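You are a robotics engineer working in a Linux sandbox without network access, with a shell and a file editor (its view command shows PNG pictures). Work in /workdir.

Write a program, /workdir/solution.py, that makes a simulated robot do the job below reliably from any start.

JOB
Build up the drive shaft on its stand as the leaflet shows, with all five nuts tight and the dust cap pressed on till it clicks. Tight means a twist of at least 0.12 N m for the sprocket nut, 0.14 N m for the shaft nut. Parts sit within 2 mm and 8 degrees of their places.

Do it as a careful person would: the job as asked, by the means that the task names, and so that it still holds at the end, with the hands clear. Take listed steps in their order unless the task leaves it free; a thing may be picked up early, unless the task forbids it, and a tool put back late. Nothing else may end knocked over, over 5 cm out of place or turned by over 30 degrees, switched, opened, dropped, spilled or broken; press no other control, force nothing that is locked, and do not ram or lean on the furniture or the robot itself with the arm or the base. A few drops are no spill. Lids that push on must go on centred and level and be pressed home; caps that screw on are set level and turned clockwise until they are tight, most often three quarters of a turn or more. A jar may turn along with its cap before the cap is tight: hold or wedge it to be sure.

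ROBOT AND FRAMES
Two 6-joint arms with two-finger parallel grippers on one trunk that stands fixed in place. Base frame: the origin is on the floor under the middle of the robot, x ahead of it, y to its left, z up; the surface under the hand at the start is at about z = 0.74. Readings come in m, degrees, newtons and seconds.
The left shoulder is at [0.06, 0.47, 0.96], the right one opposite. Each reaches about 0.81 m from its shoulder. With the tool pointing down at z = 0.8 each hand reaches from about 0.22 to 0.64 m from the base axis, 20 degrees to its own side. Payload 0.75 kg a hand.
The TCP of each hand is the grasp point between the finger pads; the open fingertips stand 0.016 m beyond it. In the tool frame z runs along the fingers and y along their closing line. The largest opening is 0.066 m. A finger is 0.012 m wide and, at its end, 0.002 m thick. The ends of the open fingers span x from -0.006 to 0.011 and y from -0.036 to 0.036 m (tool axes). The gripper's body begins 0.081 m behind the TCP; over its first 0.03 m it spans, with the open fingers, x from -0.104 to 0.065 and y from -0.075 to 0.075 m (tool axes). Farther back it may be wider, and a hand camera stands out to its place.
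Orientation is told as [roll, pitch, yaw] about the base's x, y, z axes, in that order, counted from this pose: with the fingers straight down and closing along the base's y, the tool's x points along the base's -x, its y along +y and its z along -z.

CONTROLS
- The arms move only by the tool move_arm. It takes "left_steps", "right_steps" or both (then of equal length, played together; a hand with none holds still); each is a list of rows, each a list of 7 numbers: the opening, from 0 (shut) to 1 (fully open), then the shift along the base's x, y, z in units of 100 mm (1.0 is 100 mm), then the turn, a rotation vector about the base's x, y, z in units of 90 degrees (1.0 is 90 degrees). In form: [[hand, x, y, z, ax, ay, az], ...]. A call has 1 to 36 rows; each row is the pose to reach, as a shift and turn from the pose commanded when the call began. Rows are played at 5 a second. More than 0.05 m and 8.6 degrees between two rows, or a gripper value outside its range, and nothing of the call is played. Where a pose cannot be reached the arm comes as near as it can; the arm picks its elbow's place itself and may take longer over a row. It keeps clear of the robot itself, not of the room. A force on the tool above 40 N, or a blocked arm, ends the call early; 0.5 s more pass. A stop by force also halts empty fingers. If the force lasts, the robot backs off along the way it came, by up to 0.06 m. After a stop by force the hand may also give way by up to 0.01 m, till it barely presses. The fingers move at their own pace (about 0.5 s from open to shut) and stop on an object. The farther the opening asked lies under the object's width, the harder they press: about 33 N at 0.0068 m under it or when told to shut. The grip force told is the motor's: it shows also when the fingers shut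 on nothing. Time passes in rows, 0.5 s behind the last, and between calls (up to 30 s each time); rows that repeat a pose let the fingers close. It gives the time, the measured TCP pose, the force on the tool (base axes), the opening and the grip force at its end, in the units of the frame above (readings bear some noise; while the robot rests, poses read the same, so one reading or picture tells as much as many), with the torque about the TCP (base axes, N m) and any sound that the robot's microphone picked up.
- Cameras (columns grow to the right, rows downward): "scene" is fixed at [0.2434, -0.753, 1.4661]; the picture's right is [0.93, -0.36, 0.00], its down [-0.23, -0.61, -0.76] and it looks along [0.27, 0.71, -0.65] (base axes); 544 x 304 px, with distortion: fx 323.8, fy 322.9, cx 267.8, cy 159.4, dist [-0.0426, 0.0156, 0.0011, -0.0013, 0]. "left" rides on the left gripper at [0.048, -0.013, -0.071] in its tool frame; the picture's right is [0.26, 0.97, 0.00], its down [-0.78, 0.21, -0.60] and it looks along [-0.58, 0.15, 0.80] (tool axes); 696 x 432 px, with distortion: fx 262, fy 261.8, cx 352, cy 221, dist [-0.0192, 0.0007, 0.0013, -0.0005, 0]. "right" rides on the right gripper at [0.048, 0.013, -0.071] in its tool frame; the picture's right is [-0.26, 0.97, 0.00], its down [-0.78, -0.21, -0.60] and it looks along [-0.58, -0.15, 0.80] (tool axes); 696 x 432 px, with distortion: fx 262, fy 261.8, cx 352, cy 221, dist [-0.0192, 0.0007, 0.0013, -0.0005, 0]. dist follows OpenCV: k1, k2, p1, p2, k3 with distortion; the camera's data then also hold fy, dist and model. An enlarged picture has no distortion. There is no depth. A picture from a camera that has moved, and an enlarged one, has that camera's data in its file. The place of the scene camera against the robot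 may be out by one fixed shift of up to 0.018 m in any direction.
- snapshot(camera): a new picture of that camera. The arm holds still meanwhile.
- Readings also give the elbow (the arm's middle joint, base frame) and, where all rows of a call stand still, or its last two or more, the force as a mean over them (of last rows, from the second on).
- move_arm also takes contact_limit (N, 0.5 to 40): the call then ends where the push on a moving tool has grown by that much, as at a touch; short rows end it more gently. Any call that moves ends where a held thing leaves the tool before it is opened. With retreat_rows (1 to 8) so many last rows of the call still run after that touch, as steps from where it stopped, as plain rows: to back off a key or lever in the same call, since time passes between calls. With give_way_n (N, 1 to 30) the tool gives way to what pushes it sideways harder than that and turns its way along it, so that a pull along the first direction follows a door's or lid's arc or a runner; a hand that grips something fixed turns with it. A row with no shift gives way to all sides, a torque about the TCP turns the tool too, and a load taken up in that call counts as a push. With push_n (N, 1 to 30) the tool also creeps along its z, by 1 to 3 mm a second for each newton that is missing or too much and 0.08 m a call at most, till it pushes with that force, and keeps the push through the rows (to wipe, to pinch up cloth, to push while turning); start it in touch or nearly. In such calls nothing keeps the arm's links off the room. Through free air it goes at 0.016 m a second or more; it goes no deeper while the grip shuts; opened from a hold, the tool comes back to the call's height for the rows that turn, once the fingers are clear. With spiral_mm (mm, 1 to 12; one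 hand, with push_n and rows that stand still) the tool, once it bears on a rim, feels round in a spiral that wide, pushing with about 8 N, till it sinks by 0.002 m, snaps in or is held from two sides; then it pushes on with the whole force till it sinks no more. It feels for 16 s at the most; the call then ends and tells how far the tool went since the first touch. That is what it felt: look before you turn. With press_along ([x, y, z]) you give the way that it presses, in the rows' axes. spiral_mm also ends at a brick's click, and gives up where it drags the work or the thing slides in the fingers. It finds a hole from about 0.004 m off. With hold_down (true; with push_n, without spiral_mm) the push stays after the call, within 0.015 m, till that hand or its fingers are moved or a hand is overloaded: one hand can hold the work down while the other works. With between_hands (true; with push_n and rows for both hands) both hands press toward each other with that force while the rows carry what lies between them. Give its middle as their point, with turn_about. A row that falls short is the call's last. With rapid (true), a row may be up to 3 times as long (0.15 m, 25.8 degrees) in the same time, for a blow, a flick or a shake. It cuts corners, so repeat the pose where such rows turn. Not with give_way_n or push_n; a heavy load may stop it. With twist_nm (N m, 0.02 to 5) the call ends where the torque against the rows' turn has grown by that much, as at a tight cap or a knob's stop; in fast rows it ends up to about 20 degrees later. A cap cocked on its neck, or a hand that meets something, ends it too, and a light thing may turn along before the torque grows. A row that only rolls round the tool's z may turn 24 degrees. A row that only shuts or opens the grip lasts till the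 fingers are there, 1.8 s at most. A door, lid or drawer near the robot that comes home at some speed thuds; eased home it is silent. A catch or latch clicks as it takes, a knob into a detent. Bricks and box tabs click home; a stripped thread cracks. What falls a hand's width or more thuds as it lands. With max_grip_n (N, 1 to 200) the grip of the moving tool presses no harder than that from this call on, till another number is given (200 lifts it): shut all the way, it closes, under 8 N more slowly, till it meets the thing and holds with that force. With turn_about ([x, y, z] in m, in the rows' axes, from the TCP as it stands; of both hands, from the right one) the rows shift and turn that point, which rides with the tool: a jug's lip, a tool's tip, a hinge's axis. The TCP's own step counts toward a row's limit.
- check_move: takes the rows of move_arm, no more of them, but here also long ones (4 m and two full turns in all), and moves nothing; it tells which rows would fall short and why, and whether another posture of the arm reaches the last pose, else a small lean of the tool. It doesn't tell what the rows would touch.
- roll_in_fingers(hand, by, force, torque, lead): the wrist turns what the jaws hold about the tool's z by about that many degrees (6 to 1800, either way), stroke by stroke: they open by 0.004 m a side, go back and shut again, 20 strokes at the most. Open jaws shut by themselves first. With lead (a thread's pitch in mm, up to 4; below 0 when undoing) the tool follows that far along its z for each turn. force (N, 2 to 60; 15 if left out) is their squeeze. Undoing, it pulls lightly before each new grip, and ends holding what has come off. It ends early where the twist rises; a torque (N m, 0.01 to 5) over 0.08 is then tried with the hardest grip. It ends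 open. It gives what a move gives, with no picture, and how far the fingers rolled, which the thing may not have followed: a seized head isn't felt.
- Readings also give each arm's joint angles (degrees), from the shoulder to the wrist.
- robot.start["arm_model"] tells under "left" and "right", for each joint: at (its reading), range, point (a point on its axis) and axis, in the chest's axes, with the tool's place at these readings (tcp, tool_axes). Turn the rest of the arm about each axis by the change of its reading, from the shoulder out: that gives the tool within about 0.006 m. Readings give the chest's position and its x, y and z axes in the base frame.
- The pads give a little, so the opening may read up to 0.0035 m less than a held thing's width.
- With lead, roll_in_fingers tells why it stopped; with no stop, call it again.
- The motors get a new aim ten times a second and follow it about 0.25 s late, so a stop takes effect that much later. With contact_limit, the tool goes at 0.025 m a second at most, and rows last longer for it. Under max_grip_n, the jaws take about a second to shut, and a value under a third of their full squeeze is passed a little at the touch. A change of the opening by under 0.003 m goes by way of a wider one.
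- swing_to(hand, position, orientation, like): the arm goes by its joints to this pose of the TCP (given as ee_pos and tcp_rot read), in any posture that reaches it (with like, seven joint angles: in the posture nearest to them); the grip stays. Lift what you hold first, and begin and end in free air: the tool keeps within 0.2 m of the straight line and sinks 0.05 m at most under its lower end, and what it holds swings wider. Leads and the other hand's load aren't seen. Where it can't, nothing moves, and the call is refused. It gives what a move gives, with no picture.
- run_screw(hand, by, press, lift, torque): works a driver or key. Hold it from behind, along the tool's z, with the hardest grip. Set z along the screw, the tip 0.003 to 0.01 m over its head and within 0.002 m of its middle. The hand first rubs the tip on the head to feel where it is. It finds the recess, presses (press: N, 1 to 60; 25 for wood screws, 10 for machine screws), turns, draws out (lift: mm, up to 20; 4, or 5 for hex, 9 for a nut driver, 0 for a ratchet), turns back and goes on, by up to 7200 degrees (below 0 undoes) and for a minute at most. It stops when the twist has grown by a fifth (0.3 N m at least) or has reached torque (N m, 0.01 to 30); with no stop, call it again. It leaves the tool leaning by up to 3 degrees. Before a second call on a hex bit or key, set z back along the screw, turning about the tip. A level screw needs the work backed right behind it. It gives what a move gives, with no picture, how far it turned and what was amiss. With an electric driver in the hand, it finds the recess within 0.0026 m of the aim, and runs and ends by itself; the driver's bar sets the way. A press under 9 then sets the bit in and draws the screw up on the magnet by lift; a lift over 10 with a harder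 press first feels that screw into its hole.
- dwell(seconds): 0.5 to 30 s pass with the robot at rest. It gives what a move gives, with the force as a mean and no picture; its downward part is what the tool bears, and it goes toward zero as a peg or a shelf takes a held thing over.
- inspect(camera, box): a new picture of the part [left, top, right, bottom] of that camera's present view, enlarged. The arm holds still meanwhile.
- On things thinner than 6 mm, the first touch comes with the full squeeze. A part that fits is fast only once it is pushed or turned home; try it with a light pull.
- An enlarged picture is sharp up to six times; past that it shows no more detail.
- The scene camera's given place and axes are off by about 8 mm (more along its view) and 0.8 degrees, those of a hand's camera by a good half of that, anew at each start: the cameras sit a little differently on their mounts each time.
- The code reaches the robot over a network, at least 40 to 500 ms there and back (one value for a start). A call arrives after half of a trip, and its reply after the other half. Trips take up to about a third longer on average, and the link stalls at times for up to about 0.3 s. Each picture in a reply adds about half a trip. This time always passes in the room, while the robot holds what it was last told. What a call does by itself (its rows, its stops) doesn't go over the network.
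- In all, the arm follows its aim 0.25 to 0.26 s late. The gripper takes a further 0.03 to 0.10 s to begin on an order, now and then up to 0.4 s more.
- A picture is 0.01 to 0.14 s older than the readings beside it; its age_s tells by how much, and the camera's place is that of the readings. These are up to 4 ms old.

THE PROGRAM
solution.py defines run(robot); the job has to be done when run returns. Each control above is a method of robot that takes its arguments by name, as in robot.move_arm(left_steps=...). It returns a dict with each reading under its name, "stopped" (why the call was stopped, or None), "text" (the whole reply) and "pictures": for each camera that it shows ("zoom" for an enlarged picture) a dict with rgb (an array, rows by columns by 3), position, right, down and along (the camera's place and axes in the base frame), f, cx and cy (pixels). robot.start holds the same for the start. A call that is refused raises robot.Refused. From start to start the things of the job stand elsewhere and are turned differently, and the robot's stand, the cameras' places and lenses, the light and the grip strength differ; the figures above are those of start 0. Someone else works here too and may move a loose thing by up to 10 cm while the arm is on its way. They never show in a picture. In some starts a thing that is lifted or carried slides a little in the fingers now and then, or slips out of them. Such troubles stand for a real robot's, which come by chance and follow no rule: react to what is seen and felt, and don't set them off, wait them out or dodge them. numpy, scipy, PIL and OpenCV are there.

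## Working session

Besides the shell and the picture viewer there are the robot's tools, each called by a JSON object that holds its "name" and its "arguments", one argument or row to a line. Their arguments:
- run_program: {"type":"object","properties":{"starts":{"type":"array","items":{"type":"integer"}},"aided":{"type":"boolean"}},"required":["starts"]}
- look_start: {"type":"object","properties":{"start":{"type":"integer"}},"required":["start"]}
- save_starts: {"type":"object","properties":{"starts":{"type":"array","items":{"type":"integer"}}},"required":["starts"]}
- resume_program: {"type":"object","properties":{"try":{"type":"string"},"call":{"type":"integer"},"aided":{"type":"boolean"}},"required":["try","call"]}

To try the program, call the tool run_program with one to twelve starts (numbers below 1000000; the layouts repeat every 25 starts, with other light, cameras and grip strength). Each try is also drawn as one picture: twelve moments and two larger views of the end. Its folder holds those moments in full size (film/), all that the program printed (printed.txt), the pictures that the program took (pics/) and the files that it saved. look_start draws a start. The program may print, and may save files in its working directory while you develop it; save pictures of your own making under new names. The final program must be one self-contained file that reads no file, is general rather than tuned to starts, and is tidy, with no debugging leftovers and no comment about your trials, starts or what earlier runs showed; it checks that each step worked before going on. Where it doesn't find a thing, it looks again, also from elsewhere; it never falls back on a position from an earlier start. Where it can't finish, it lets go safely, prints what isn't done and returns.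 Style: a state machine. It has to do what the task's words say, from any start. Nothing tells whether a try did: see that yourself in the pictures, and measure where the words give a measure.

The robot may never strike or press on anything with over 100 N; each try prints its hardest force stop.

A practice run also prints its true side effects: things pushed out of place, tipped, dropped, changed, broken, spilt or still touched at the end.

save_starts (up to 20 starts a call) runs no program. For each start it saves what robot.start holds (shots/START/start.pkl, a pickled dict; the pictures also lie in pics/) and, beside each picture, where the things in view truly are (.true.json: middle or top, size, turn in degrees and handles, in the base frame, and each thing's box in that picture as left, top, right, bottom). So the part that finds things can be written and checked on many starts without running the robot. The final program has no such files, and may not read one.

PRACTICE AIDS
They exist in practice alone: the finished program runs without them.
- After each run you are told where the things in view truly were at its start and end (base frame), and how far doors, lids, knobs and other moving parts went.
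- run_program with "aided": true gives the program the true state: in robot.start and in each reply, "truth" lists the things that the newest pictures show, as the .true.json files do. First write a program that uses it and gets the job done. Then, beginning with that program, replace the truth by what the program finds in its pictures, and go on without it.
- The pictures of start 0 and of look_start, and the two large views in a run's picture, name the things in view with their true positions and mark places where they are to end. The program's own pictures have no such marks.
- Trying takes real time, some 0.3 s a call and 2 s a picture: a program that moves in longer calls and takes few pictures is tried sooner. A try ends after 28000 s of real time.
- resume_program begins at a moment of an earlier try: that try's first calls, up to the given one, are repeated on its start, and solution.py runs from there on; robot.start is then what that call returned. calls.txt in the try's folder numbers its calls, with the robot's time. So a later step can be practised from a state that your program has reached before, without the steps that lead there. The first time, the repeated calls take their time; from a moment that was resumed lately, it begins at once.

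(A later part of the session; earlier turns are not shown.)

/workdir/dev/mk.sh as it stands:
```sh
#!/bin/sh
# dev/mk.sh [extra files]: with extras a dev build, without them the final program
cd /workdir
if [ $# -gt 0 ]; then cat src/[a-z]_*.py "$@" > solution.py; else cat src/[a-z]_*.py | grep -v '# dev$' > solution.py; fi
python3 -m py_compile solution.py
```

```bash
cd /workdir; export OMP_NUM_THREADS=1; dev/mk.sh dev/wrap.py; (timeout 400 python3 dev/mock.py 25 > /tmp/mock25.out 2>&1; tail -20 /tmp/mock25.out; tail -60 /tmp/mock25/log.txt | cut -c1-200)
```

```text
The drive shaft is built up, its five nuts are tight and the dust cap has clicked home.
966 1611s back 45.00 [0.3 -0.0 0.6 -0.0 -0.0 0.0]
967 1613s grip 45.00 18.00 30 0 [0.3 -0.0 0.6]
968 1614s step 51.00 18.00 30 0 0.00 [0.0 0.1 -1.2]
969 1615s step 57.00 18.00 30 0 0.00 [0.0 0.1 -0.9]
970 1616s step 60.00 20.00 30 0 0.00 [0.0 0.1 -0.8]
972 1617s stack 0.70 [0.0 0.0 0.0] 0.00
972 1617s stack 0.70 [0.0 0.0 0.0] 0.00
972 1617s mounted 0.70 [0.0 0.0 0.0 0.0 0.0 0.0] 157.00 
972 1617s round [0.0 0.0] 0.00 0.00 0.00
973 1619s back -0.00 [-0.2 0.1 -0.5 0.0 0.0 -0.0]
974 1620s grip -0.00 18.00 30 0 [-0.2 0.1 -0.5]
975 1622s step 6.00 18.00 30 0 0.00 [0.0 -0.1 1.1]
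976 1623s step 12.00 18.00 30 0 0.00 [0.1 -0.1 0.8]
977 1624s step 18.00 20.00 30 0 0.00 [0.1 -0.1 0.6]
979 1625s stack 0.70 [0.0 0.0 0.0] 0.00
979 1625s stack 0.70 [0.0 0.0 0.0] 0.00
979 1625s mounted 0.70 [0.0 0.0 0.0 0.0 0.0 0.0] 157.00 
979 1625s round [0.0 0.0 0.0] 0.00 0.00 0.00
980 1627s back 18.00 [0.0 0.0 -0.7 0.1 0.1 0.0]
981 1628s grip 18.00 18.00 30 0 [0.0 0.0 -0.7]
982 1629s step 24.00 18.00 30 0 0.00 [0.1 -0.1 1.1]
983 1630s step 30.00 18.00 30 0 0.00 [0.1 -0.1 1.1]
984 1631s step 36.00 20.00 30 0 0.00 [0.1 0.0 0.0]
986 1632s stack 0.70 [0.0 0.0 0.0] 0.00
986 1632s stack 0.70 [0.0 0.0 0.0] 0.00
986 1632s mounted 0.70 [0.0 0.0 0.0 0.0 0.0 0.0] 157.00 
986 1632s round [0.0 0.0 0.0 0.0] 0.00 0.00 0.00
987 1634s == advance 15 real 41 cpu 41 rss 115
987 1634s == plan 16 real 41 cpu 41 rss 115
987 1634s plan dust cap 0.88 left 30.00 [282.1 206.1 751.0] None
987 1634s == approach 16 real 42 cpu 43 rss 115
989 1641s seen 0.70 [0.0 0.0 0.0 0.0 0.0 0.0] 
989 1641s == pick 16 real 43 cpu 43 rss 115
990 1643s over [-0.1 -0.1 0.2 -0.0 0.0 0.0]
991 1644s down [-0.0 -0.0 1.3 -0.0 -0.0 0.0] [0.0 0.0 0.0]
992 1645s settled [0.2 -0.1 0.4 -0.1 -0.1 0.0]
993 1646s HEARD snap
993 1646s closed 27.00 30 [0.2 -0.1 0.4 -0.1 -0.1 0.0]
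994 1648s HEARD snap
995 1648s hold 0.70 [-0.0 0.0 0.0 0.0 -0.0 0.0] 27.00 
995 1648s == carry 16 real 43 cpu 43 rss 115
995 1648s carry 0.06
996 1654s == align 16 real 43 cpu 43 rss 115
997 1654s hold 0.70 [0.0 -0.0 -0.0 -0.0 -0.0 -0.0] 27.00 
998 1654s stack 0.70 [0.0 0.0 0.0] 0.00
998 1654s stack 0.70 [0.0 0.0 0.0] 0.00
999 1657s free [0.1 0.0 0.2 -0.0 -0.0 0.0]
999 1657s == mount 16 real 43 cpu 43 rss 115
1000 1659s lower 0 4.73 9.73 9.58 3.35 [-0.6 0.4] [0.0 0.0 0.0]
1001 1661s HEARD snap
1001 1661s lower 0 -4.85 5.85 5.69 -2.34 [-0.1 0.9] [0.0 0.0 0.0]
1002 1663s HEARD snap
1004 1666s == check 16 real 43 cpu 43 rss 115
1005 1666s stack 0.70 [0.0 0.0 0.0] 0.00
1005 1666s stack 0.70 [0.0 0.0 0.0] 0.00
1005 1666s mounted 0.70 [0.0 0.0 0.0 0.0 0.0 0.0] 158.30 
1005 1666s == advance 16 real 43 cpu 43 rss 115
1005 1666s == plan 17 real 43 cpu 43 rss 115
1005 1666s == finish 17 real 43 cpu 43 rss 115
1006 1670s END real 43 cpu 43
```

```bash
cd /workdir; cat src/f_arm.py; cat src/m_find.py
```

```text
# ----------------------------------------------------------------------------
# Driving an arm. Each joint sticks within a band, so its aim has to lead it
# ----------------------------------------------------------------------------

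STICKING = np.array([0.15, 0.76, 0.37, 0.11, 0.14, 0.09]) * DEG
SAG = np.array([0, 1.7, 0, 0, 0, 0]) * DEG
JITTER = np.array([0.4 * MM] * 3 + [0.1 * DEG] * 3)
STIFFNESS = np.array([43, 265, 227, 78, 37, 10.4])
FULL_OPENING, SWAY = 66 * MM, 2.2 * MM
FINGERS = {side: finger_shape(side) for side in (-1, 1)}


class Trouble(Exception):
    """A step did not work; the state machine decides what comes next."""


class Stopped(Trouble):
    """The robot ended a move early."""


class Leads:
    """How far the joints' aims have to lead the angles at which they are to rest: a Kalman filter.

    Its state holds the drift of the robot's own aim (shift and turn), each joint's sticking, and its further lag.
    """

    def __init__(self, hand):
        self.hand, self.state = hand, np.r_[-5 * MM * UP, np.zeros(3), STICKING, np.zeros(6)]
        self.doubt = np.diag(np.r_[8 * JITTER, 0.2 * STICKING, 0.3 * STICKING] ** 2)

    def terms(self, q, way):
        J = jacobian(self.hand, q)
        return np.c_[np.linalg.solve(J.T @ J + 1e-6 * np.eye(6), J.T), np.diag(way), np.eye(6)]

    def aim(self, q, way):
        return q + self.terms(q, way) @ self.state - SAG * math.sin(q[1] + ELBOW_SET)

    def age(self, jitters, travel=0.0):
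        """Grows the doubt by so many calls' jitter, and by a move of the joints this long."""
        lag = STICKING * math.hypot(0.05, 0.43 * min(travel / (20 * DEG), 1))
        self.doubt += np.diag(np.r_[jitters * JITTER, np.zeros(6), lag] ** 2)

    def learn(self, aim, q, way):
        """Takes in where the joints have come to rest in free air."""
        H, miss = self.terms(q, way), np.clip(aim - self.aim(q, way), -3 * DEG, 3 * DEG)
        noise = (H[:, :6] * JITTER ** 2) @ H[:, :6].T \
            + np.diag((0.05 * DEG) ** 2 + (STICKING * np.where(np.abs(way) == 1, 0.08, 0.6)) ** 2)
        if miss @ np.linalg.solve(H @ self.doubt @ H.T + noise, miss) > 30:
            self.age(5)
        gain = np.linalg.solve(H @ self.doubt @ H.T + noise, H @ self.doubt).T
        self.state, self.doubt = self.state + gain @ miss, self.doubt - gain @ H @ self.doubt


class Arm:
    def __init__(self, robot, hand):
        self.robot, self.hand, self.model = robot, hand, ArmModel(hand)
        self.mount = self.told_mount = nominal_mount(hand)
        self.first_picture = robot.start["pictures"][hand]
        self.sounds, self.strength = [], 33.0
        self.note(robot.start)
        self.aim, self.way, self.leads = self.q.copy(), np.zeros(6), Leads(hand)
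        self.opening = 1.0
        self.held, self.hold = None, None

    def note(self, reply):
        self.reply, self.q = reply, read_joints(reply, self.hand)
        self.refine(read_hand(reply, self.hand))
        self.gap = reply[self.hand + "_finger_gap"]
        self.squeeze = reply[self.hand + "_grasp_force"]
        self.force = np.array(reply.get(self.hand + "_mean force", reply[self.hand + "_ft_force"]))
        self.torque = np.array(reply[self.hand + "_wrist_torque"])
        self.sounds += [str(reply["heard"])] if reply.get("heard") else []

    def refine(self, told):
        """The joint angles are told coarsely; a told pose of the hand gives them more finely."""
        J = jacobian(self.hand, self.q) * np.array([1, 1, 1, 0.3, 0.3, 0.3])[:, None]
        miss = difference(told, chain(self.hand, self.q)[0]) * [1, 1, 1, 0.3, 0.3, 0.3]
        self.q = self.q + np.linalg.solve(J.T @ J + 1e-5 * np.eye(6), J.T @ miss)

    @property
    def T(self):
        return self.model.hand_at(self.q)

    def joints_for(self, T):
        q = self.model.joints_for(T)
        if q is None:
            raise Trouble(f"the {self.hand} arm cannot reach {T[:3, 3].round(3)}")
        return q

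    def send(self, aims, rapid=False):
        """Plays joint aims as rows."""
        steps, last = [], self.aim
        for aim in aims:
            size = difference(self.tool_pose(aim), self.tool_pose(last)) / (3 if rapid else 1)
            count = math.ceil(max(norm(size[:3]) / 0.046, norm(size[3:]) / (8.2 * DEG), 1))
            steps += [last + (aim - last) * (k + 1) / count for k in range(count)]
            last = aim
        for first in range(0, len(steps), 36):
            origin, part = self.tool_pose(self.aim), steps[first:first + 36]
            rows = [[float(self.opening), *(difference(self.tool_pose(aim), origin) * ([10] * 3 + [2 / math.pi] * 3))]
                    for aim in part]
            self.note(self.robot.move_arm(**{self.hand + "_steps": rows, **({"rapid": True} if rapid else {})}))
            self.leads.age(0.66, np.abs(part[-1] - self.aim).max())
            self.aim = part[-1]
            reason = self.reply["stopped"] or next((name for name in self.reply if "out of reach" in name), None)
            if reason:
                self.way = np.zeros(6)
                self.aim = self.leads.aim(self.q, self.way)
                self.leads.age(12)
                raise Stopped(f"the {self.hand} arm was stopped: {reason}")

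    def tool_pose(self, q):
        return chain(self.hand, q)[0] @ inv(TCP_TO_HAND)

    def follow(self, path, learn=True, sway=0.0, gap=None, rapid=False):
        """Moves through these joint angles, one a row, after taking the fingers to gap if that is given.

        With sway the wrist rocks the fingertips to and fro by so much.
        """
        path, start, before, aims = np.array(path), self.q, self.way.copy(), []
        rocking = np.r_[np.zeros(3), np.linalg.lstsq(jacobian(self.hand, start)[3:, 3:], self.T[:3, 1], 0.02)[0]] / WRIST
        if gap is not None:
            self.opening, aims = gap / FULL_OPENING, [self.aim]
        for k, q in enumerate(path):
            ahead = path[min(k + (0 if rapid else 2), len(path) - 1)] - (path[k - 1] if k else start)
            self.way = np.where(np.abs(ahead) > 0.025 * DEG, np.sign(ahead), self.way)
            if k == 0 and (self.way != before)[:3].any() and np.abs(path[-1] - start).max() < 15 * DEG:
                aims.append(self.leads.aim(start, 0.8 * self.way))
            aims.append(self.leads.aim(q, self.way) - sway * rocking * (-1) ** ((len(path) - k) // 2))
        self.way = np.where(np.abs(path[-1] - start) > 0.025 * DEG, self.way, 0.5 * self.way)
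        aims[-1] = self.leads.aim(path[-1], self.way)
        self.send(aims, rapid)
        if learn:
            self.learn()

    def learn(self):
        self.leads.learn(self.aim, self.q, self.way)

    def straight(self, T, pace):
        """The joint angles along a straight way to T, gentle at both ends; pace is the longest step."""
        start, step = self.T, difference(T, self.T)
        shares = eased(max(norm(step[:3]) / pace, norm(step[3:]) / (6.5 * DEG)))
        return [self.joints_for(nudged(start, share * step)) for share in shares]

    def sweep(self, corners):
        """The joint angles along turns of all joints from corner to corner."""
        path, start = [], self.q
        for q in corners:
            size = difference(chain(self.hand, q)[0], chain(self.hand, start)[0])
            rows = max(norm(size[:3]) / 0.04, norm(size[3:]) / (8 * DEG), np.abs(q - start).max() / (12 * DEG))
            path += [start + share * (q - start) for share in eased(rows)]
            start = q
        return path

    def move(self, T, pace=0.012, learn=True):
        self.follow(self.straight(T, pace), learn)

    def descend(self, T):
        """Moves down to T through what should be free air; tells whether it was."""
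        self.move(T, learn=False)
        free = self.above(T) < 5.5 * MM
        if free:
            self.learn()
        return free

    def thread(self, guide, by, rows):
        """Moves up or down the vertical through the pose guide, with a rocking wrist; returns how far it got."""
        was = self.above(guide)
        self.follow([self.joints_for(shifted(guide, (was + by * (k + 1) / rows) * UP)) for k in range(rows)], False, SWAY)
        return self.above(guide) - was

    def above(self, T):
        return self.T[2, 3] - T[2, 3]

    def settle(self, T, within, askew=0.6 * DEG):
        """Corrects till the hand rests near T, mostly by the joints that stick least.

        within gives the leeway in mm: across the fingers, along their closing line and in height.
        """
        level = turn_z(math.pi / 2 - heading(T[:, 1]))
        weight = np.kron(np.eye(2), level) / np.r_[np.array(within) * MM, [askew] * 3][:, None]
        for _ in range(6):
            miss = weight @ difference(T, self.T)
            if np.abs(miss).max() < 1:
                return
            J = weight @ jacobian(self.hand, self.q + self.model.zeros)
            options = []
            for held in ([], [1], [2], [1, 2]):
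                free = [j for j in range(6) if j not in held]
                step = np.zeros(6)
                step[free] = np.linalg.solve(J[:, free].T @ J[:, free] + np.eye(len(free)) / (2 * DEG) ** 2,
                                             J[:, free].T @ miss)
                turning_back = sum(step[j] * self.way[j] < 0 for j in (1, 2))
                options.append((norm(miss - J @ step) ** 2 + 0.1 * len(free) + 0.25 * turning_back, step))
            self.follow([self.q + min(options, key=lambda option: option[0])[1]])

    def push(self, force, T):
        """Aims past T so that the soft joints bear down on what the hand touches with this force."""
        q = self.joints_for(T)
        strain = jacobian(self.hand, q + self.model.zeros)[2] * -force / STIFFNESS
        self.way = np.where(np.abs(strain) > 0.3 * DEG, np.sign(strain), self.way)
        aim = self.leads.aim(q, self.way) + strain
        self.send([self.aim + share * (aim - self.aim) for share in (0.3, 0.7, 1, 1, 1)])

    def set_gap(self, gap):
        self.opening = np.clip(gap / FULL_OPENING, 0, 1)
        self.send([self.aim] * 2)

    def correct(self, seeming):
        """Shifts the arm's model so that what seemed this far out of its place is in it."""
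        self.model = ArmModel(self.hand, self.model.errors - np.r_[np.zeros(6), seeming, np.zeros(9)])

    def fingers(self, frame, matched=False, gap=None):
        return [Body(shape, frame, pose(None, [0, side * (gap or self.gap) / 2, 0]), matched,
                     -0.2 * MM if matched else 0.5 * MM) for side, shape in FINGERS.items()]

    def window(self, T, centre, radius):
        """The camera's view with the hand at T, and the box in it that holds this sphere."""
        wide = View(self.first_picture, Frame(T), self.mount)
        middle = wide.project(centre)
        oblique = 1 + 0.6 * norm((middle - wide.centre) / wide.f) ** 2
        half = np.clip(radius * wide.scale_at(centre) * oblique / (wide.size[1] / 2), 1 / 6, 1) * wide.size / 2
        middle = np.clip(middle, half, wide.size - half)
        return wide, np.r_[middle - half, middle + half].round()

    def look(self, centre=None, radius=None):
        """A picture from the hand's camera, enlarged about a sphere if one is given; its frame is the hand's."""
        if centre is None:
            reply = self.robot.snapshot(camera=self.hand)
            picture = dict(reply["pictures"][self.hand])
            picture.update(cx=picture["cx"] - 0.5, cy=picture["cy"] - 0.5)
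        else:
            reply = self.robot.inspect(camera=self.hand, box=[int(x) for x in self.window(self.T, centre, radius)[1]])
            picture = reply["pictures"]["zoom"]
        self.sounds += [str(reply["heard"])] if reply.get("heard") else []
        self.refine(read_camera(picture) @ inv(self.told_mount))
        view = View(picture, Frame(self.T), self.mount)
        view.arm, view.q, view.fingers = self, self.q, self.fingers(view.frame)
        view.picture = picture  # dev
        return view

    def measure_mount(self):
        """Finds how the camera sits on the hand from the look of the fingers."""
        self.set_gap(0.6 * FULL_OPENING)
        view = self.look(self.T[:3, 3], 0.034)
        fingers = self.fingers(Frame(np.eye(4)), matched=True)
        view.offset, view.fingers, results = np.eye(4), [], []
        for shift in itertools.product((-4 * MM, 4 * MM), repeat=3):
            view.frame = Frame(self.told_mount, 5 * MM, 0.35 * DEG)
            view.frame.T = shifted(self.told_mount, shift)
            fit([view], fingers, np.array([6, 4, 2, 1, 0.5]) * MM)
            results.append((np.mean([agreement([view], body, fingers)[0] for body in fingers]), view.frame.T))
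        score, mount = max(results, key=lambda result: result[0])
        self.set_gap(FULL_OPENING)
        if score > 0.45:
            self.mount = mount
        return score > 0.45


def eased(rows):
    """Shares of a way, one a row, for so many full steps and a gentle start and end."""
    count = max(1, math.ceil(rows + min(rows, 2.0) * 0.75))
    speeds = np.minimum(np.minimum(np.arange(count), np.arange(count)[::-1]) + 1.0, 2.5)
    return np.cumsum(speeds) / speeds.sum()


def hand_pose(place, azimuth, lean=0.0):
    """The fingers point down, leaned out toward azimuth, and close across that direction."""
    return pose(turn_z(azimuth) @ turn_y(-lean) @ TOOL_DOWN, place)


def viewing_pose(arm, target, azimuth, dip, distance, roll=0.0, raised=0.0):
    """A pose of the hand whose camera sees target from this direction, raised above the picture's middle."""
    R = hand_pose(target, azimuth, 55 * DEG - dip + raised)[:3, :3] @ turn_z(roll)
    eye = target - distance * (along(azimuth) * math.cos(dip) - UP * math.sin(dip))
    return pose(R, eye - R @ arm.mount[:3, 3])


# ----------------------------------------------------------------------------
# Finding parts: their hues say where to try, their edges say what is there
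# ----------------------------------------------------------------------------

HUES = {"mat": (0, 0), "wood": (0.45, -0.11), "grey": (0.28, 0.15), "gold": (0.3, -0.55),
        "blue": (-0.2, 0.65), "purple": (0.75, 0.85), "red": (1.15, 0.03)}
UNSEEN = len(HUES)
RECOGNISED, SEEN, WELL_SEEN = 0.39, 0.32, 0.55


def hues_of(view):
    """Each pixel's hue, judged against the mat's green."""
    light = np.log(cv2.GaussianBlur(view.rgb.astype(np.float32), (0, 0), 0.8) + 8)
    tint = light[..., ::2] - light[..., 1:2]
    green = tint[(tint[..., 0] < -0.13) & (tint[..., 1] < -0.04)]
    tint -= np.median(green, 0) if len(green) > 2000 else (-0.27, -0.19)
    return np.argmin([((tint - np.float32(hue)) ** 2).sum(2) for hue in HUES.values()], 0).astype(np.uint8)


def unexplained(cell, view, hues):
    """The hues, but UNSEEN on known things, and where grey may be the floor or the leaflet."""
    def enlarged(mask):
        mask = cv2.dilate(mask.reshape(pixels.shape[:2]).astype(np.uint8), np.ones((3, 3)))
        return cv2.resize(mask, tuple(view.size), interpolation=cv2.INTER_NEAREST) > 0

    pixels = np.dstack(np.meshgrid(*(np.arange(1.5, size, 4) for size in view.size)))
    places = view.on_level(pixels, TABLE_TOP).reshape(-1, 3)
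    x, y, _ = carry(inv(cell.board), places).T
    beyond = enlarged((x < TABLE_EDGE) | (x > LEAFLET_FOOT) & (np.abs(y) < 0.34))
    known = enlarged(~in_sight(places, view.T[:3, 3], cell.scenery() + view.fingers))
    return np.where(known | beyond & (hues == list(HUES).index("grey")), UNSEEN, hues)


def share_of_hue(views, maps, points, hue):
    """For each row of points, the share of their sightings that show this hue."""
    hits, sightings = np.zeros(len(points)), np.zeros(len(points))
    for view, hues in zip(views, maps):
        near = view.inside(view.project(points[:, 0]), -60)
        pixels = view.project(points[near])
        column, row = np.moveaxis(np.clip(pixels.round().astype(int), 0, view.size - 1), -1, 0)
        seen = np.where(view.inside(pixels), hues[row, column], UNSEEN)
        hits[near] += (seen == list(HUES).index(hue)).sum(1)
        sightings[near] += (seen != UNSEEN).sum(1)
    return hits / (sightings + 0.4 * points.shape[1])


def board_edge(x, y):
    """How far a point on the board's axes lies beyond the board's edge, and the way out over it."""
    beyond = [BOARD[0, 0] - x, x - BOARD[1, 0], BOARD[0, 1] - y, y - BOARD[1, 1]]
    side = int(np.argmax(beyond))
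    return beyond[side], along([math.pi, 0, -math.pi / 2, math.pi / 2][side])


def resting_poses(kind, x, y, fallen):
    """The poses, on the board's axes, in which a part can rest with its middle over this point."""
    beyond, out = board_edge(x, y)
    step, radius, half = -BOARD[0, 2], kind.radius, kind.height / 2
    level = 0.0 if beyond < 0 else -step
    ways = []
    if beyond < 4 * MM:
        ways.append((np.eye(3), 0.0))
    if beyond > radius - 4 * MM:
        ways.append((np.eye(3), -step))
    if -4 * MM < beyond < radius + half:
        tilt = 0.0
        for _ in range(4):
            tilt = math.atan2(step, max(beyond - half * math.sin(tilt), 0) + radius * math.cos(tilt))
        ways.append((turn(np.cross(UP, out) * tilt), -step))
    if kind is WASHER and norm(np.array([x, y, 0]) - np.mean(STICKS, 0)[:3, 3]) < 15 * MM:
        ways = [(np.eye(3), STICK.points[:, 2].max())]
    if fallen and not kind.reversible:
        ways += [(R @ OVER[:3, :3], low) for R, low in ways]
    if kind.tall and (fallen or kind is not CAP):
        ways += [(turn_z(spin * DEG) @ turn_y(math.pi / 2), level) for spin in range(0, 180, 20)]
    return [pose(R, [x, y, low - ((kind.skin - half * UP) @ R[2]).min()]) @ inv(kind.middle) for R, low in ways]


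def likely_poses(cell, kind, count, views, maps, spots, fallen):
    """The resting poses near the spots whose outlines are best filled with the kind's hues."""
    probes = np.array([place[:3, 3] + [*at, rise * half] for place, (radius, _, _, half) in kind.shape.hulls
                       if radius > 5 * MM and half > MM for at in around(radius - (5.5 if kind is BEARING else 2) * MM, 12)
                       for rise in ((0.9,) if kind.hue == "grey" or kind is BEARING else (-0.7, 0.9))])
    pitch = max(2.5 * MM, kind.radius / 12)
    x, y, _ = carry(inv(cell.board), spots).T
    grid = np.array(list(itertools.product(*(np.arange(v.min() - 0.03, v.max() + 0.03, pitch) for v in (x, y)), [0])))
    grid = grid[(grid[:, 0] > TABLE_EDGE) & ((grid[:, 0] < LEAFLET_FOOT) | (np.abs(grid[:, 1]) > 0.28))]
    near = kind.middle[:3, 3] + np.array([[*at, -0.005] for at in around(0.7 * kind.radius, 8)])
    shares = share_of_hue(views, maps, carry(cell.board, grid[:, None] + near), kind.hue)
    grid = grid[np.argsort(-shares)[:min(1500, (shares > 0.12).sum())]]
    poses = np.array([cell.board @ T for x, y, _ in grid for T in resting_poses(kind, x, y, fallen)]).reshape(-1, 4, 4)
    shares = share_of_hue(views, maps, probes @ poses[:, :3, :3].transpose(0, 2, 1) + poses[:, None, :3, 3], kind.hue)
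    centres, chosen, places = (poses @ kind.middle)[:, :3, 3], [], 0
    while places < count and shares.max(initial=0) > 0.2:
        best = shares.argmax()
        here = np.linalg.norm(centres - centres[best], axis=1) < kind.shape.extent
        rivals = np.where(here & (shares > 0.72 * shares[best]), shares, 0)
        for _ in range(4):
            if rivals.max() > 0:
                chosen.append(poses[rivals.argmax()])
                likeness = poses[:, :3, 2] @ chosen[-1][:3, 2]
                rivals[(likeness > 0.99) | (abs(chosen[-1][2, 2]) < 0.4) & (np.abs(poses[:, 2, 2]) < 0.4)] = 0
        shares[here], places = 0, places + 1
    return chosen + [turned_over(kind, T) for T in chosen if abs(T[2, 2]) < 0.4 and not kind.reversible]


def unspun(T, like, period=None):
    """The pose T turned about its own axis till it is most like another: by whole periods, or freely."""
    spin = heading(like[:3, 0] @ swing(T[:3, 2], like[:3, 2]) @ T[:3, :2])
    return T @ pose(turn_z(spin - wrap(spin, period) if period else spin))


def fit_shape(kind, T, views, hiding, shift, tilt, height=None, spun=False):
    """Fits a part to the views, starting at T; returns its pose and how well the pictures bear it out.

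    With spun, its turn about its own axis is unknown and is searched for.
    """
    frame = Frame(T @ kind.middle, shift, tilt, max(tilt, 10 * DEG) if spun else tilt, height)
    body = Body(kind.shape, frame, inv(kind.middle))
    bodies = [body, *hiding]
    reaches = np.geomspace(max(2 * shift, 1.5 * MM), 0.6 * MM, 6)

    def try_spins(spins, tolerance):
        start, marks = frame.T, []
        for spin in spins:
            frame.T = start @ pose(turn_z(spin))
            marks.append(agreement(views, body, bodies, tolerance)[0])
        best = pose(turn_z(spins[int(np.argmax(marks))]))
        frame.T, frame.prior = start @ best, frame.prior @ best

    if spun and kind.period:
        fit(views, bodies, reaches[:3 if kind.wide else 1])
        try_spins(np.arange(0, kind.alike - 0.01, min(1.5 * MM / kind.radius, 12 * DEG)), 0.9 * MM)
        fit(views, bodies, reaches[1:])
        try_spins(np.arange(0, kind.period - 0.01, kind.alike), 0.3 * MM)
    else:
        fit(views, bodies, reaches)
    return unspun(body.T, T, kind.period), agreement(views, body, bodies)[0]


def best_views(kind, T, views, scenery):
    """The views that show most of a part at T, each free to give a little."""
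    def shown(view):
        points = carry(T, kind.skin[::3])
        points = points[view.inside(view.project(points))]
        share = in_sight(points, view.T[:3, 3], scenery + view.fingers).sum() / len(kind.skin[::3])
        return share ** 2 * view.scale_at(T[:3, 3]) * (share > 0.5)

    chosen = []
    for mark, k in sorted(((shown(view), k) for k, view in enumerate(views)), reverse=True)[:3]:
        if mark > 0:
            chosen.append(copy.copy(views[k]))
            chosen[-1].frame = Frame(views[k].frame.T, 1.2 * MM, 0.02 * DEG)
    return chosen


def levelled(cell, kind, T):
    """A pose that is nearly flat on the mat or the table, made quite so; any other, kept above the table."""
    x, y, _ = carry(inv(cell.board), (T @ kind.middle)[:3, 3])
    for rest in resting_poses(kind, x, y, False)[:1]:
        if rest[2, 2] == 1 and angle_between(T[:3, 2], UP) < 4 * DEG and abs((cell.board @ rest - T)[2, 3]) < 4 * MM:
            return pose(turn_z(heading(T[:, 0])), (cell.board @ rest)[:3, 3])
    level = MAT_TOP if board_edge(x, y)[0] < -kind.radius else TABLE_TOP
    return shifted(T, max(0.0, level - carry(T, kind.shape.points)[:, 2].min()) * UP)


def best_fit(kind, starts, more, view, hiding, *leeway):
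    """The best fit to one view from any of the starts, or from more of them if those leave doubt."""
    best = starts[0], 0.0
    for k, T in enumerate(starts + more):
        if k < len(starts) or best[1] < WELL_SEEN:
            best = max(best, fit_shape(kind, T, [view], hiding, *leeway), key=lambda found: found[1])
    return best


def refit(cell, part, view):
    """Fits a loose part to a close view of it; returns its pose and how well the view bears it out."""
    kind, flat = part.kind, part.T[2, 2] > 0.9999
    starts = [part.T] + [turned_over(kind, part.T)] * (part.lying and not kind.reversible)
    more = [shifted(part.T, 3 * MM * along(a * DEG)) for a in (0, 120, 240)]
    T, score = best_fit(kind, starts, more, view, cell.scenery(without=part),
                        2.5 * MM, (1.5 if flat else 4) * DEG, (1.2 if flat else 2) * MM, not part.lying)
    return levelled(cell, kind, T), score


def recognise(cell, views, hues, spots, kinds, fallen):
    """Adds to the cell's parts the best finds of these kinds (one for each entry); returns their kinds."""
    maps, scenery = [unexplained(cell, *each) for each in zip(views, hues)], cell.scenery()
    found, added = [], []
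    for kind in dict.fromkeys(kinds):
        for T in likely_poses(cell, kind, kinds.count(kind) + 2, views, maps, spots, fallen):
            seen = best_views(kind, T, views, scenery)
            if seen:
                T, score = fit_shape(kind, T, seen, scenery, 2 * MM + kind.radius / 15, 5 * DEG, 1.5 * MM, abs(T[2, 2]) > 0.4)
                part = Part(kind, levelled(cell, kind, T))
                doubts = [other for other in cell.doubted if other.kind is kind and norm(other.centre - part.centre) < 6 * MM]
                part.shunned = [hand for other in doubts for hand in other.shunned]
                found.append((score - 0.06 * len(doubts), part))
    for score, part in sorted(found, key=lambda each: -each[0]):
        if score > RECOGNISED and added.count(part.kind) < kinds.count(part.kind) \
                and not any(part.overlaps(other) for other in cell.parts):
            cell.parts.append(part)
            added.append(part.kind)
            note("found", part.kind.name, score, part.centre * 1e3, math.acos(part.T[2, 2]) / DEG)  # dev
    return added


def find_parts(cell, views, spots, fallen=False):
    """Searches the views for the parts whose places are not known, large ones first."""
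    hues = [hues_of(view) for view in views]
    for least, most in ((30 * MM, 1.0), (18 * MM, 30 * MM), (0.0, 18 * MM)):
        while True:
            kinds = [kind for kind in cell.missing() if least < kind.radius <= most]
            if not kinds or not recognise(cell, views, hues, spots, kinds, fallen):
                break
```

```bash
cd /workdir; cat src/c_parts.py src/j_plan.py
```

```text
# ----------------------------------------------------------------------------
# The parts of the drive shaft (mm; each stands on z = 0, its axis along z)
# ----------------------------------------------------------------------------

def ring_shape(radius, height, bore, bevel, sink, spacing=1.8):
    shape, hole = Shape(spacing), Outline(bore)
    shape.block(Outline(radius), 0, height, hole, bevel, bevel)
    shape.mouth(hole, height, sink)
    shape.mouth(hole, 0, -sink)
    return shape


def bearing_shape():
    shape = ring_shape(20, 12, 8.8, 0.5, 0.6, 2.5)
    for radius, z in itertools.product((11.5, 17.1), (0, 12)):
        shape.rim(Outline(radius), z)
    shape.rim(Outline(16.4), 11.6)
    return shape


def clamp_shape():
    shape, hole = Shape(2.2), Outline(8.8)
    shape.block(Outline(21.72), 0, 2.9, hole)
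    shape.block(Outline(12.62), 2.9, 11.8, hole)
    shape.mouth(hole, 11.8, 0.85)
    shape.mouth(hole, 0)
    return shape


def around(radius, count, first=0.0):
    return [radius * along(first + 2 * math.pi * k / count)[:2] for k in range(count)]


def hub_shape(radius, pin_circle, pin_radius, pin_top, pin_bevel):
    shape, hole = Shape(2.2), two_flats(17.4, 14.5)
    shape.block(Outline(radius), 0, 7, hole, 0.5, 0.5)
    shape.block(Outline(14), 7, 22, hole, 1.0)
    shape.mouth(hole, 22)
    shape.mouth(hole, 0)
    for at in around(pin_circle, 4):
        shape.block(Outline(pin_radius, at=at), 7, pin_top, None, pin_bevel)
    return shape


def wheel_shape(holes, bevel):
    shape, hole = Shape(2.8), Outline(14.3)
    shape.block(Outline(23), 3, 15, hole, bevel)
    shape.mouth(hole, 15, bevel)
    shape.mouth(hole, 0)
    for radius, at in holes:
        shape.rim(Outline(radius, at=at), 3)
    return shape


def disc_shape():
    vents = around(47.1, 12) + around(54.2, 12, 15 * DEG)
    shape = wheel_shape([(3.45, at) for at in around(31, 4)] + [(2.15, at) for at in vents], 0.55)
    shape.block(Outline(60), 0, 3, Outline(14.3))
    return shape


def sprocket_shape():
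    shape = wheel_shape([(4.45, at) for at in around(38, 4) + around(41, 4, 45 * DEG)], 0.0)
    shape.solid(Outline(54), 0, 3, Outline(14.3))
    pitch = 2 * math.pi / 56
    for gap, side in itertools.product(np.arange(56) * pitch, (-1, 1)):
        shape.line(54.1 * along(gap + side * 0.11 * pitch) + 3 * UP,
                   57.8 * along(gap + side * 0.44 * pitch) + 3 * UP, 1)
    return shape


def nut_shape(across_flats, height, bore, collar=0.0):
    shape, hole = Shape(1.5), Outline(bore)
    shape.block(hexagon(across_flats), collar, height, hole)
    if collar:
        shape.block(Outline(8.8), 0, collar, hole)
    shape.mouth(hole, height)
    shape.mouth(hole, 0)
    return shape


def cap_shape():
    shape = Shape(1.5)
    shape.block(Outline(14), 0, 18.0)
    shape.wall(Outline(13.6), 18.0, 20.7)
    shape.rim(Outline(13.6), 20.7)
    shape.solid(Outline(13.6), 18.0, 20.7)
    shape.solid(Outline(9.4), 20.7, 22.0)
    shape.mouth(Outline(12), 0)
    return shape


def plate_shape():
    shape = Shape(3.0)
    shape.block(rectangle(119.8, 149.6), 3.6, 14.9)
    shape.block(Outline(21.7), 14.9, 22.5)
    shape.block(Outline(11.6), 22.5, 26.7)
    return shape


def shaft_shape():
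    shape, bar, thread = Shape(1.5), two_flats(16.7, 13.7), Outline(5.2)
    shape.wall(bar, 28, 124)
    shape.wall(bar, 124, 151.4)
    shape.solid(bar, 26.7, 151.7)
    shape.rim(bar, 151.7)
    shape.rim(bar.grown(-1.7), 154)
    shape.solid(bar.grown(-1.7), 151.7, 154)
    shape.wall(thread, 155, 174.4)
    shape.solid(thread, 154, 175.1)
    shape.rim(Outline(4.7), 175.1)
    return shape


def stick_shape():
    shape = Shape()
    shape.block(rectangle(40, 6), 0, 8)
    return shape


def finger_shape(side):
    """A wedge that ends at z = 0, its gripping edge on y = 0."""
    shape, mirror = Shape(), np.array([1, side, 1])
    tip = np.array([[5, -0.12, 0], [-5, -0.12, 0], [5, 1.54, 0], [-5, 1.54, 0]]) * mirror
    back = np.array([[12.5, 3.93, -40], [-19.6, 3.93, -40], [12.7, 19.2, -40], [-19.6, 19.2, -40]]) * mirror
    shape.line(tip[0], tip[1], 8)
    shape.line(tip[0], tip[2], 2)
    for k in range(3):
        shape.line(tip[k], back[k], 20)
    for x in (2.9, -9.6):
        shape.line(np.array([-1.3, 1.67, -17.7]) * mirror, np.array([x, 3.93, -40]) * mirror, 8)
    faces = ConvexHull(np.vstack([tip, tip + 1.9 * (back - tip)]) * MM).equations
    shape.solids.append((Convex(np.unique(faces.round(7), axis=0) * [1, 1, 1, -1]), None))
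    shape.extent *= 2.5
    return shape


# ----------------------------------------------------------------------------
# Choosing how to take a part and how to put it in its place
# ----------------------------------------------------------------------------

SHAFT_TIP, STUD_TOP, STUD_CIRCLE = 175.1 * MM, 153 * MM, 38 * MM
SHOULDER, MOUTHS = 154, {DISC: 74, SPROCKET_NUT: 153, WASHER: 175.1, SHAFT_NUT: 175.1, CAP: 166.5}
THREADS = {SPROCKET_NUT: 1.25 * MM, SHAFT_NUT: 1.75 * MM}
TURNS, FIRST_TURN = 6.0, 40 * DEG
APPROACH, HOVER = 35 * MM, 20 * MM
DETOUR = 2.0
NO_PLAN = (math.inf, None, None, None)
OVER = pose(turn([math.pi, 0, 0]))


@functools.lru_cache(maxsize=20000)
def grip_pose(floor, azimuth, lean):
    """The hand's pose in a part's frame: the pads lie along the part's wall and end just above floor."""
    sine = math.sin(lean)
    T = hand_pose([0, 0, 0], azimuth, lean) @ pose(None, [-2.2 * MM * sine, 0, 3 * MM * sine ** 8])
    return shifted(T, (floor + 1.3 * MM + 5 * MM * abs(sine) - T[2, 3]) * UP)


def drawn_back(T, by=APPROACH):
    """The hand raised within the plane between its fingers."""
    return shifted(T, by * unit(UP - T[:3, 1] * T[2, 1]))


def withdrawn(T, by=APPROACH):
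    return shifted(T, by * unit(UP - 2 * T[:3, 2]))


def turned_over(kind, T):
    return T @ shifted(OVER, kind.height * UP)


def strain(q):
    """How awkward a posture is: a stretched elbow, a straight wrist or joints near their stops."""
    return (max(0, 58 * DEG - q[2]) / (20 * DEG)) ** 2 + (max(0, 35 * DEG - q[4]) / (15 * DEG)) ** 2 \
        + (max(0, q[1] - 63 * DEG) / (5 * DEG)) ** 2 + (q[3] / (135 * DEG)) ** 4 + (q[5] / (155 * DEG)) ** 4


def strain_along(arm, poses, lenient=False):
    """The worst strain over poses that the arm passes in one go; infinite if it cannot."""
    joints = []
    for T in poses:
        joints.append(arm.model.easy_joints(T, lenient))
        if joints[-1] is None or np.abs(joints[-1] - joints[max(len(joints) - 2, 0)]).max() > 50 * DEG:
            return math.inf
    return max(strain(q) for q in joints)


def crowding(space, arm, T, gaps, lenient=False):
    """A cost for how near the hand at T comes to things; infinite if it comes too near."""
    slack = 1.5 * MM * lenient
    tips = space.clearance(carry(T, np.vstack([fingers_skin(gap) for gap in gaps])), 4 * MM)
    q = arm.model.joints_for(T) if tips > 0.7 * MM - slack else None
    rest = 0 if q is None else space.room(arm, q, gaps[0], enough=20 * MM)[1]
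    if rest < 4 * MM - slack:
        return math.inf
    return 0.6 * (1 - rest / (20 * MM)) + 1.5 * max(0, 1 - rest / (9 * MM)) + 2 * max(0, 1 - tips / (1.25 * MM))


def cheapest(options, cost_of, patience):
    """The best of the options (bound, item), whose true cost is bound + cost_of(item), as (cost, item)."""
    best = (math.inf, None)
    for bound, item in sorted(options, key=lambda option: option[0])[:patience]:
        if bound >= best[0]:
            break
        best = min(best, (bound + cost_of(item), item), key=lambda option: option[0])
    return best


class Take:
    """One way to take a part: the hand goes to approach in the part's frame, and then holds it with grip.

    The two differ where the part is thought of upside down, or where the closing fingers swing it round.
    """

    def __init__(self, arm, part, frame, grip, width, spare):
        self.arm, self.part, self.approach, self.grip, self.width = arm, part, frame @ grip, grip, width
        self.gaps = (width + 2 * spare, width + 5 * MM)
        self.lean = math.atan2(-grip[2, 0], -grip[2, 2])

    @property
    def hand(self):
        return self.part.T @ self.approach

    def crowding(self, space, lenient=False):
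        cost = 0.0
        for by in (0, 8 * MM, 20 * MM, APPROACH):
            if cost < math.inf:
                cost = max(cost, crowding(space, self.arm, drawn_back(self.hand, by), self.gaps, lenient))
        return cost


def takes(cell, part, leans, skews=(0,), lenient=False):
    """The ways to take a part that the arms can reach, with these leans against its axis: (cost, take).

    With a skew the fingers meet the part askew by that angle, and swing it round as they close.
    """
    kind, found = part.kind, []
    ends = [T for T in (part.T, turned_over(kind, part.T))[:1 + kind.reversible] if T[2, 2] > -0.4] or [part.T]
    for end, skew, azimuth in itertools.product(ends, np.array(skews) * DEG, np.arange(0, 360, 5 if lenient else 10) * DEG):
        T = turned_about(end, part.centre, skew * (UP if part.lying else end[:3, :3] @ along(azimuth)))
        width = (kind.width_at(azimuth) + 10 * MM * math.sin(abs(skew))) / math.cos(skew)
        lifts = kind.lifts + (0 if part.lying else kind.width / 2 * math.sin(abs(skew)))
        for lean in np.array(leans) * DEG:
            hand = T @ grip_pose(kind.floor, azimuth, lean)
            for arm in cell.arms.values() if hand[2, 2] < -0.55 and abs(hand[2, 1]) < 0.65 else ():
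                cost = strain_along(arm, [hand, drawn_back(hand)], lenient)
                if cost < math.inf:
                    cost += 2 * hand[2, 1] ** 2 + math.sin(lean) ** 6 + 1.5 * (hand[2, 0] > 0) + 6 * (width / kind.width - 1)
                    cost += 2 * sum(norm(difference(hand, other)[3:]) < 16 * DEG for other in part.shunned)
                    found += [(cost + lift / (4 * MM) + (spare < 5 * MM),
                               Take(arm, part, inv(part.T) @ T, grip_pose(kind.floor + lift, azimuth, lean), width, spare))
                              for lift in lifts for spare in (5.5 * MM, 3 * MM)]
    return found


def hub_under(cell, kind):
    """The hub on whose turn the place of such a part depends, if there is one."""
    return cell.mounted(DISC_HUB if kind is DISC else SPROCKET_HUB)


class Seat:
    """Where a step of the leaflet puts its part, and the best ways to get it there.

    T is the part's pose when it is let go, final the height at which it ends. The part goes over a
    tip that is rise higher than T, and is closely guided from mouth above T on.
    """

    def __init__(self, cell, kind, height, stud=None, lenient=False):
        self.kind, self.final, self.lenient = kind, MAT_TOP + height * MM, lenient
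        self.T = shifted(cell.stand.T, (height * MM + TURNS * THREADS.get(kind, 0)) * UP)
        self.hub = hub_under(cell, kind)
        if self.hub:
            self.T = self.T @ pose(turn_z(wrap(heading(self.hub.T[:, 0]) - heading(self.T[:, 0]), math.pi)))
        if stud is not None:
            self.T = self.T @ pose(None, STUD_CIRCLE * along(stud * DEG))
        self.rise = MAT_TOP + (SHAFT_TIP if stud is None else STUD_TOP) - self.T[2, 3]
        self.mouth = MAT_TOP + MOUTHS.get(kind, SHOULDER) * MM - self.T[2, 3]
        self.twist = FIRST_TURN * (kind in THREADS)
        self.drops = np.array([0] if kind in THREADS or kind is CAP else [0, 1.5, 3, 4.5, 8, 13, 20, 28]) * MM
        self.keyed = bool(kind.period) and not kind.hexagonal
        self.space, self.known = cell.space(), {}

    def best(self, arm, grip):
        """The cost of mounting with this grip, the part's pose, and how far above it the part is let go."""
        azimuth = heading(grip[:, 1]) - math.pi / 2
        period = self.kind.period if self.keyed else 10 * DEG
        offset = wrap(azimuth, period) if self.keyed else 0.0
        key = (arm.hand, round(offset / DEG), *(grip[2] * [100, 100, 100, 2000]).round())
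            facings = offset + np.arange(-math.pi, math.pi - 0.01, period)
            self.known[key] = min(((*self.judge(arm, self.T @ pose(turn_z(facing - azimuth)) @ grip), facing)
                                   for facing in facings), key=lambda option: option[0])
        cost, drop, facing = self.known[key]
        return cost, self.T @ pose(turn_z(facing - azimuth)), drop

    def judge(self, arm, hand):
        """The cost of mounting with the hand ending at this pose, and how far above it the part is let go."""
        ends = [turned_about(hand, self.T[:3, 3], -angle * UP) for angle in np.unique(np.linspace(0, self.twist, 4))]
        way = [shifted(hand, share * (self.rise + HOVER) * UP) for share in (1, 0.67, 0.33)]
        gaps = (self.kind.width + 8 * MM, self.kind.width)
        for lenient in (False, True)[:1 + self.lenient]:
            cost = strain_along(arm, way + ends + [withdrawn(ends[-1], 0.6 * APPROACH)], lenient) + 4 * (hand[2, 0] > 0)
            for drop in self.drops[self.drops < 0.4 * self.rise] if cost < math.inf else ():
                near = max(crowding(self.space, arm, shifted(T, drop * UP), gaps, lenient) for T in ends)
                if near < math.inf:
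                    return cost + near + drop / (10 * MM) + 3 * lenient, drop
        return math.inf, 0.0


def direct_plan(cell, part, seat):
    """The best way to take a part from where it is straight to its seat: (cost, take)."""
    space = cell.space()
    options = [(cost + seat.best(take.arm, take.grip)[0], take) for cost, take in takes(cell, part, range(-50, 51, 5))]
    return cheapest(options, lambda take: take.crowding(space), 400)


def usable_takes(cell, part, space, count=6, lenient=False):
    """Ways to take a part at all: the best few of each arm that differ in their lean, as (cost, take)."""
    upright = part.T[2, 2] > 0.4 or part.kind.reversible and not part.lying
    leans = np.arange(-80, 81, 2.5 if lenient else 5) if upright else range(-180, 180, 5)
    skews = (0, -14, 14, -28, 28) if part.lying else (0, -7, 7, -14, 14) if lenient else (0,)
    options, chosen = takes(cell, part, leans, skews, lenient), []
    for arm in cell.arms.values():
        mine = [option for option in options if option[1].arm is arm]
        for _ in range(count):
            cost, take = cheapest(mine, lambda take: take.crowding(space, lenient), 4000 if lenient else 1500)
            if take is None:
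                break
            chosen.append((cost, take))
            mine = [option for option in mine if abs(option[1].lean - take.lean) > 12 * DEG]
    return sorted(chosen, key=lambda option: option[0])


def free_spots(cell, part, giver, seat):
    """Places on the mat with room for the part, handy for the giving arm and one that reaches the seat."""
    things = [each for each in cell.parts if each is not part and not each.mounted]
    taker = min(SIDES, key=lambda hand: norm(seat.T[:3, 3] - shoulder(hand)))
    spots, chosen, radius = [], [], part.kind.radius
    for x, y in itertools.product(np.arange(-0.2, 0.06, 0.01), np.arange(-0.32, 0.33, 0.01)):
        spot, beside = carry(cell.board, [x, y, 0]), np.abs(carry(inv(cell.stand.T) @ cell.board, [x, y, 0]))
        room = min([max(beside[0] - 0.06, beside[1] - 0.075)]
                   + [norm((each.centre - spot)[:2]) - each.kind.radius for each in things]) - radius
        if room > 0.012 and board_edge(x, y)[0] < -0.008 - 0.7 * radius:
            reach = [norm((spot - shoulder(hand))[:2]) for hand in (giver.hand, taker)]
            spots.append((sum((abs(each - 0.54) / 0.07) ** 2 for each in reach) + max(0, 0.05 - room) / 0.012, spot))
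    for cost, spot in sorted(spots, key=lambda each: each[0]):
        if len(chosen) < 10 and all(norm(spot - other) > 0.035 for _, other in chosen):
            chosen.append((0.25 * cost, spot))
    return chosen


def set_downs(kind, grip, lying):
    """How a part held with this grip can be put down at the origin: cost, its pose when let go, its pose at rest."""
    def grounded(R):
        return pose(R, -R @ kind.middle[:3, 3] * [1, 1, 0] - (kind.skin @ R[2]).min() * UP)

    hinge = unit(grip[:3, 1] * [1, 1, 0])
    rests = [turn(side * math.pi / 2 * hinge) for side in (-1, 1)] if lying else [np.eye(3)]
    tilts = (0, 10, -10, 16, -16) if kind.tall else (0, 10, -10, 20, -20, 28, -28)
    return [((tilt / 13) ** 2, grounded(turn(tilt * DEG * hinge) @ R), grounded(R)) for R in rests for tilt in tilts]


def stagings(space, take, spot, lying):
    """The best way to put the part down at a spot with this take: (cost, (pose when let go, pose at rest))."""
    options = []
    for cost, loose, rest in set_downs(take.part.kind, take.grip, lying):
        for spin in np.arange(0, 360, 15) * DEG if (loose @ take.grip)[2, 2] < -0.55 else ():
            place = pose(turn_z(spin), spot)
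            hand = place @ loose @ take.grip
            options.append((cost + strain_along(take.arm, [hand, drawn_back(hand)]), (place @ loose, place @ rest)))
    for _ in range(3):
        cost, poses = cheapest(options, lambda poses: crowding(space, take.arm, poses[0] @ take.grip, take.gaps), 60)
        if poses is None:
            return
        yield cost, poses
        options = [each for each in options if norm(difference(each[1][1], poses[1])[3:]) > 25 * DEG]


def staged_plan(cell, part, seat, may_lie=True, lenient=False):
    """A way to put a part down on the mat so that it can go on from there: (cost, take, let go, at rest)."""
    usable, was, beside = usable_takes(cell, part, cell.space(), 6, lenient), part.T, cell.space(without=part)
    spots = {arm: free_spots(cell, part, arm, seat) for arm in cell.arms.values()}
    best = NO_PLAN
    for lying in (False, True)[:1 + (may_lie and part.kind.tall and was[2, 2] < 0.4)]:
        options = [(cost + more + effort, take, poses) for cost, take in usable for more, spot in spots[take.arm]
                   for effort, poses in stagings(beside, take, spot, lying)]
        tried = []
        for cost, take, (loose, rest) in sorted(options, key=lambda option: option[0]):
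            if cost + DETOUR + 1.5 > best[0] or len(tried) >= (5 if best[1] else 24):
                break
            if all(norm(difference(rest, T) * np.r_[[1.0] * 3, [0.03 * (lying or bool(part.kind.period))] * 3]) > 0.01
                   for T in tried):
                tried.append(rest)
                part.T = rest
                onward = direct_plan(cell, part, seat)[0]
                if lying and onward > 6:
                    onward = min(onward, staged_plan(cell, part, seat, False)[0])
                part.T = was
                best = min(best, (cost + DETOUR + onward, take, loose, rest), key=lambda plan: plan[0])
        if best[0] < 9:
            break
    return best if best[1] or lenient or not may_lie else staged_plan(cell, part, seat, lenient=True)


def moving_aside(cell, part):
    """A plan that puts a part which is needed later on a handy place."""
    return staged_plan(cell, part, Seat(cell, *next(step for step in LEAFLET if step[0] is part.kind)))


def shadowed(cell, part):
    """Whether the finished shaft would keep the hands from a loose part."""
    stack = [each for kind, height, *stud in LEAFLET if not stud
             for each in obstacles_of(kind.shape, shifted(cell.stand.T, height * MM * UP))]
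    return norm(part.centre - cell.stand.point(0)) < 0.22 and not any(
        cost < 4 for cost, _ in usable_takes(cell, part, Space(cell.fixtures() + stack), 1))


def plan_step(cell, seat):
    """What to take next: (cost, take, and the part's poses on the mat if it is to be put down there).

    That is mostly the seat's own part; it is another one if that is in the way, or would soon be out of reach.
    """
    loose = [part for part in cell.parts if not part.mounted]
    parts = [part for part in loose if part.kind is seat.kind]
    for part in loose if seat.kind.wide else ():
        if part not in parts and not part.vetted:
            part.vetted = not shadowed(cell, part)
            plan = NO_PLAN if part.vetted else moving_aside(cell, part)
            if plan[1]:
                return plan
    best = (*min((direct_plan(cell, part, seat) for part in parts), key=lambda plan: plan[0]), None, None)
    for part in parts:
        if best[0] > DETOUR + 2.5 and best[2] is None:
            best = min(best, staged_plan(cell, part, seat), key=lambda plan: plan[0])
    for part, other in itertools.product(parts, loose):
        if best[1] is None and other is not part and norm(other.centre - part.centre) < 0.16 \
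                and usable_takes(cell, part, cell.space(without=other), 1):
            best = moving_aside(cell, other)
    return best


class Strokes:
    """How a hand turns a nut: the azimuth where a stroke begins, the stroke's span and the hand's lean.

    The fingers go no lower than to a nut at the height lowest, and reach past its axis by ahead.
    """

    def __init__(self, arm, kind, axis, azimuth, span, lean, lowest, ahead):
        self.arm, self.kind, self.axis, self.azimuth, self.span = arm, kind, axis, azimuth, span
        self.lean, self.lowest, self.ahead = lean, lowest, ahead

    def hand(self, turned, height):
        """The hand's pose so far into a stroke, on a nut at this height."""
        nut = pose(None, [*self.axis[:2], max(height, self.lowest)] + self.ahead * along(self.azimuth - turned))
        return nut @ grip_pose(self.kind.floor, self.azimuth - turned, self.lean)


def plan_strokes(cell, nut, final):
    """The easiest strokes that take a nut down to its final height, with room where a finger could get hooked."""
    kind, space, best = nut.kind, cell.space(without=nut), (math.inf, None)
    pegs = [part for part in cell.at_rest(nut) if part.mounted and part.kind in THREADS]
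    pegs = Space(obstacles_of(SHAFT, cell.stand.T) + [each for part in pegs for each in obstacles_of(part.kind.shape, part.T)])
    gaps, step = (kind.width + 12 * MM, kind.width), 5 * DEG
    fingers = np.vstack([fingers_skin(gap) for gap in gaps])
    holds = [(1.0, 4, 2), (1.3, 4, 5), (1.8, 6, 5), (2.6, 8, 5)] if kind.tall else [(0.0, 0, 2), (0.8, 2, 2)]
    for (least, lift, ahead), arm, lean in itertools.product(holds, cell.arms.values(), (20, 25, 30, 35, 39, 42, 45, 50)):
        least += (lean / 45) ** 4
        if least > best[0]:
            continue
        first, hold = heading(nut.centre - shoulder(arm.hand)) + 90 * DEG, (lean * DEG, final + lift * MM, ahead * MM)
        whole, costs = Strokes(arm, kind, nut.centre, first, math.pi, *hold), []
        for turned in np.arange(37) * step:
            low, high = whole.hand(turned, final), whole.hand(turned, nut.T[2, 3])
            cost = strain_along(arm, [low, high])
            if cost < math.inf:
                cost += crowding(space, arm, low, gaps) + 4 * (1 - pegs.clearance(carry(low, fingers), 6 * MM) / (6 * MM))
            costs.append(cost)
        for span, extra in ((120 * DEG, 0.0), (60 * DEG, 1.0)):
            count = round(span / step) + 1
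            for k in range(len(costs) - count + 1):
                cost = least + extra + max(costs[k:k + count])
                if cost < best[0]:
                    best = (cost, Strokes(arm, kind, nut.centre, first - k * step, span, *hold))
    return best
```

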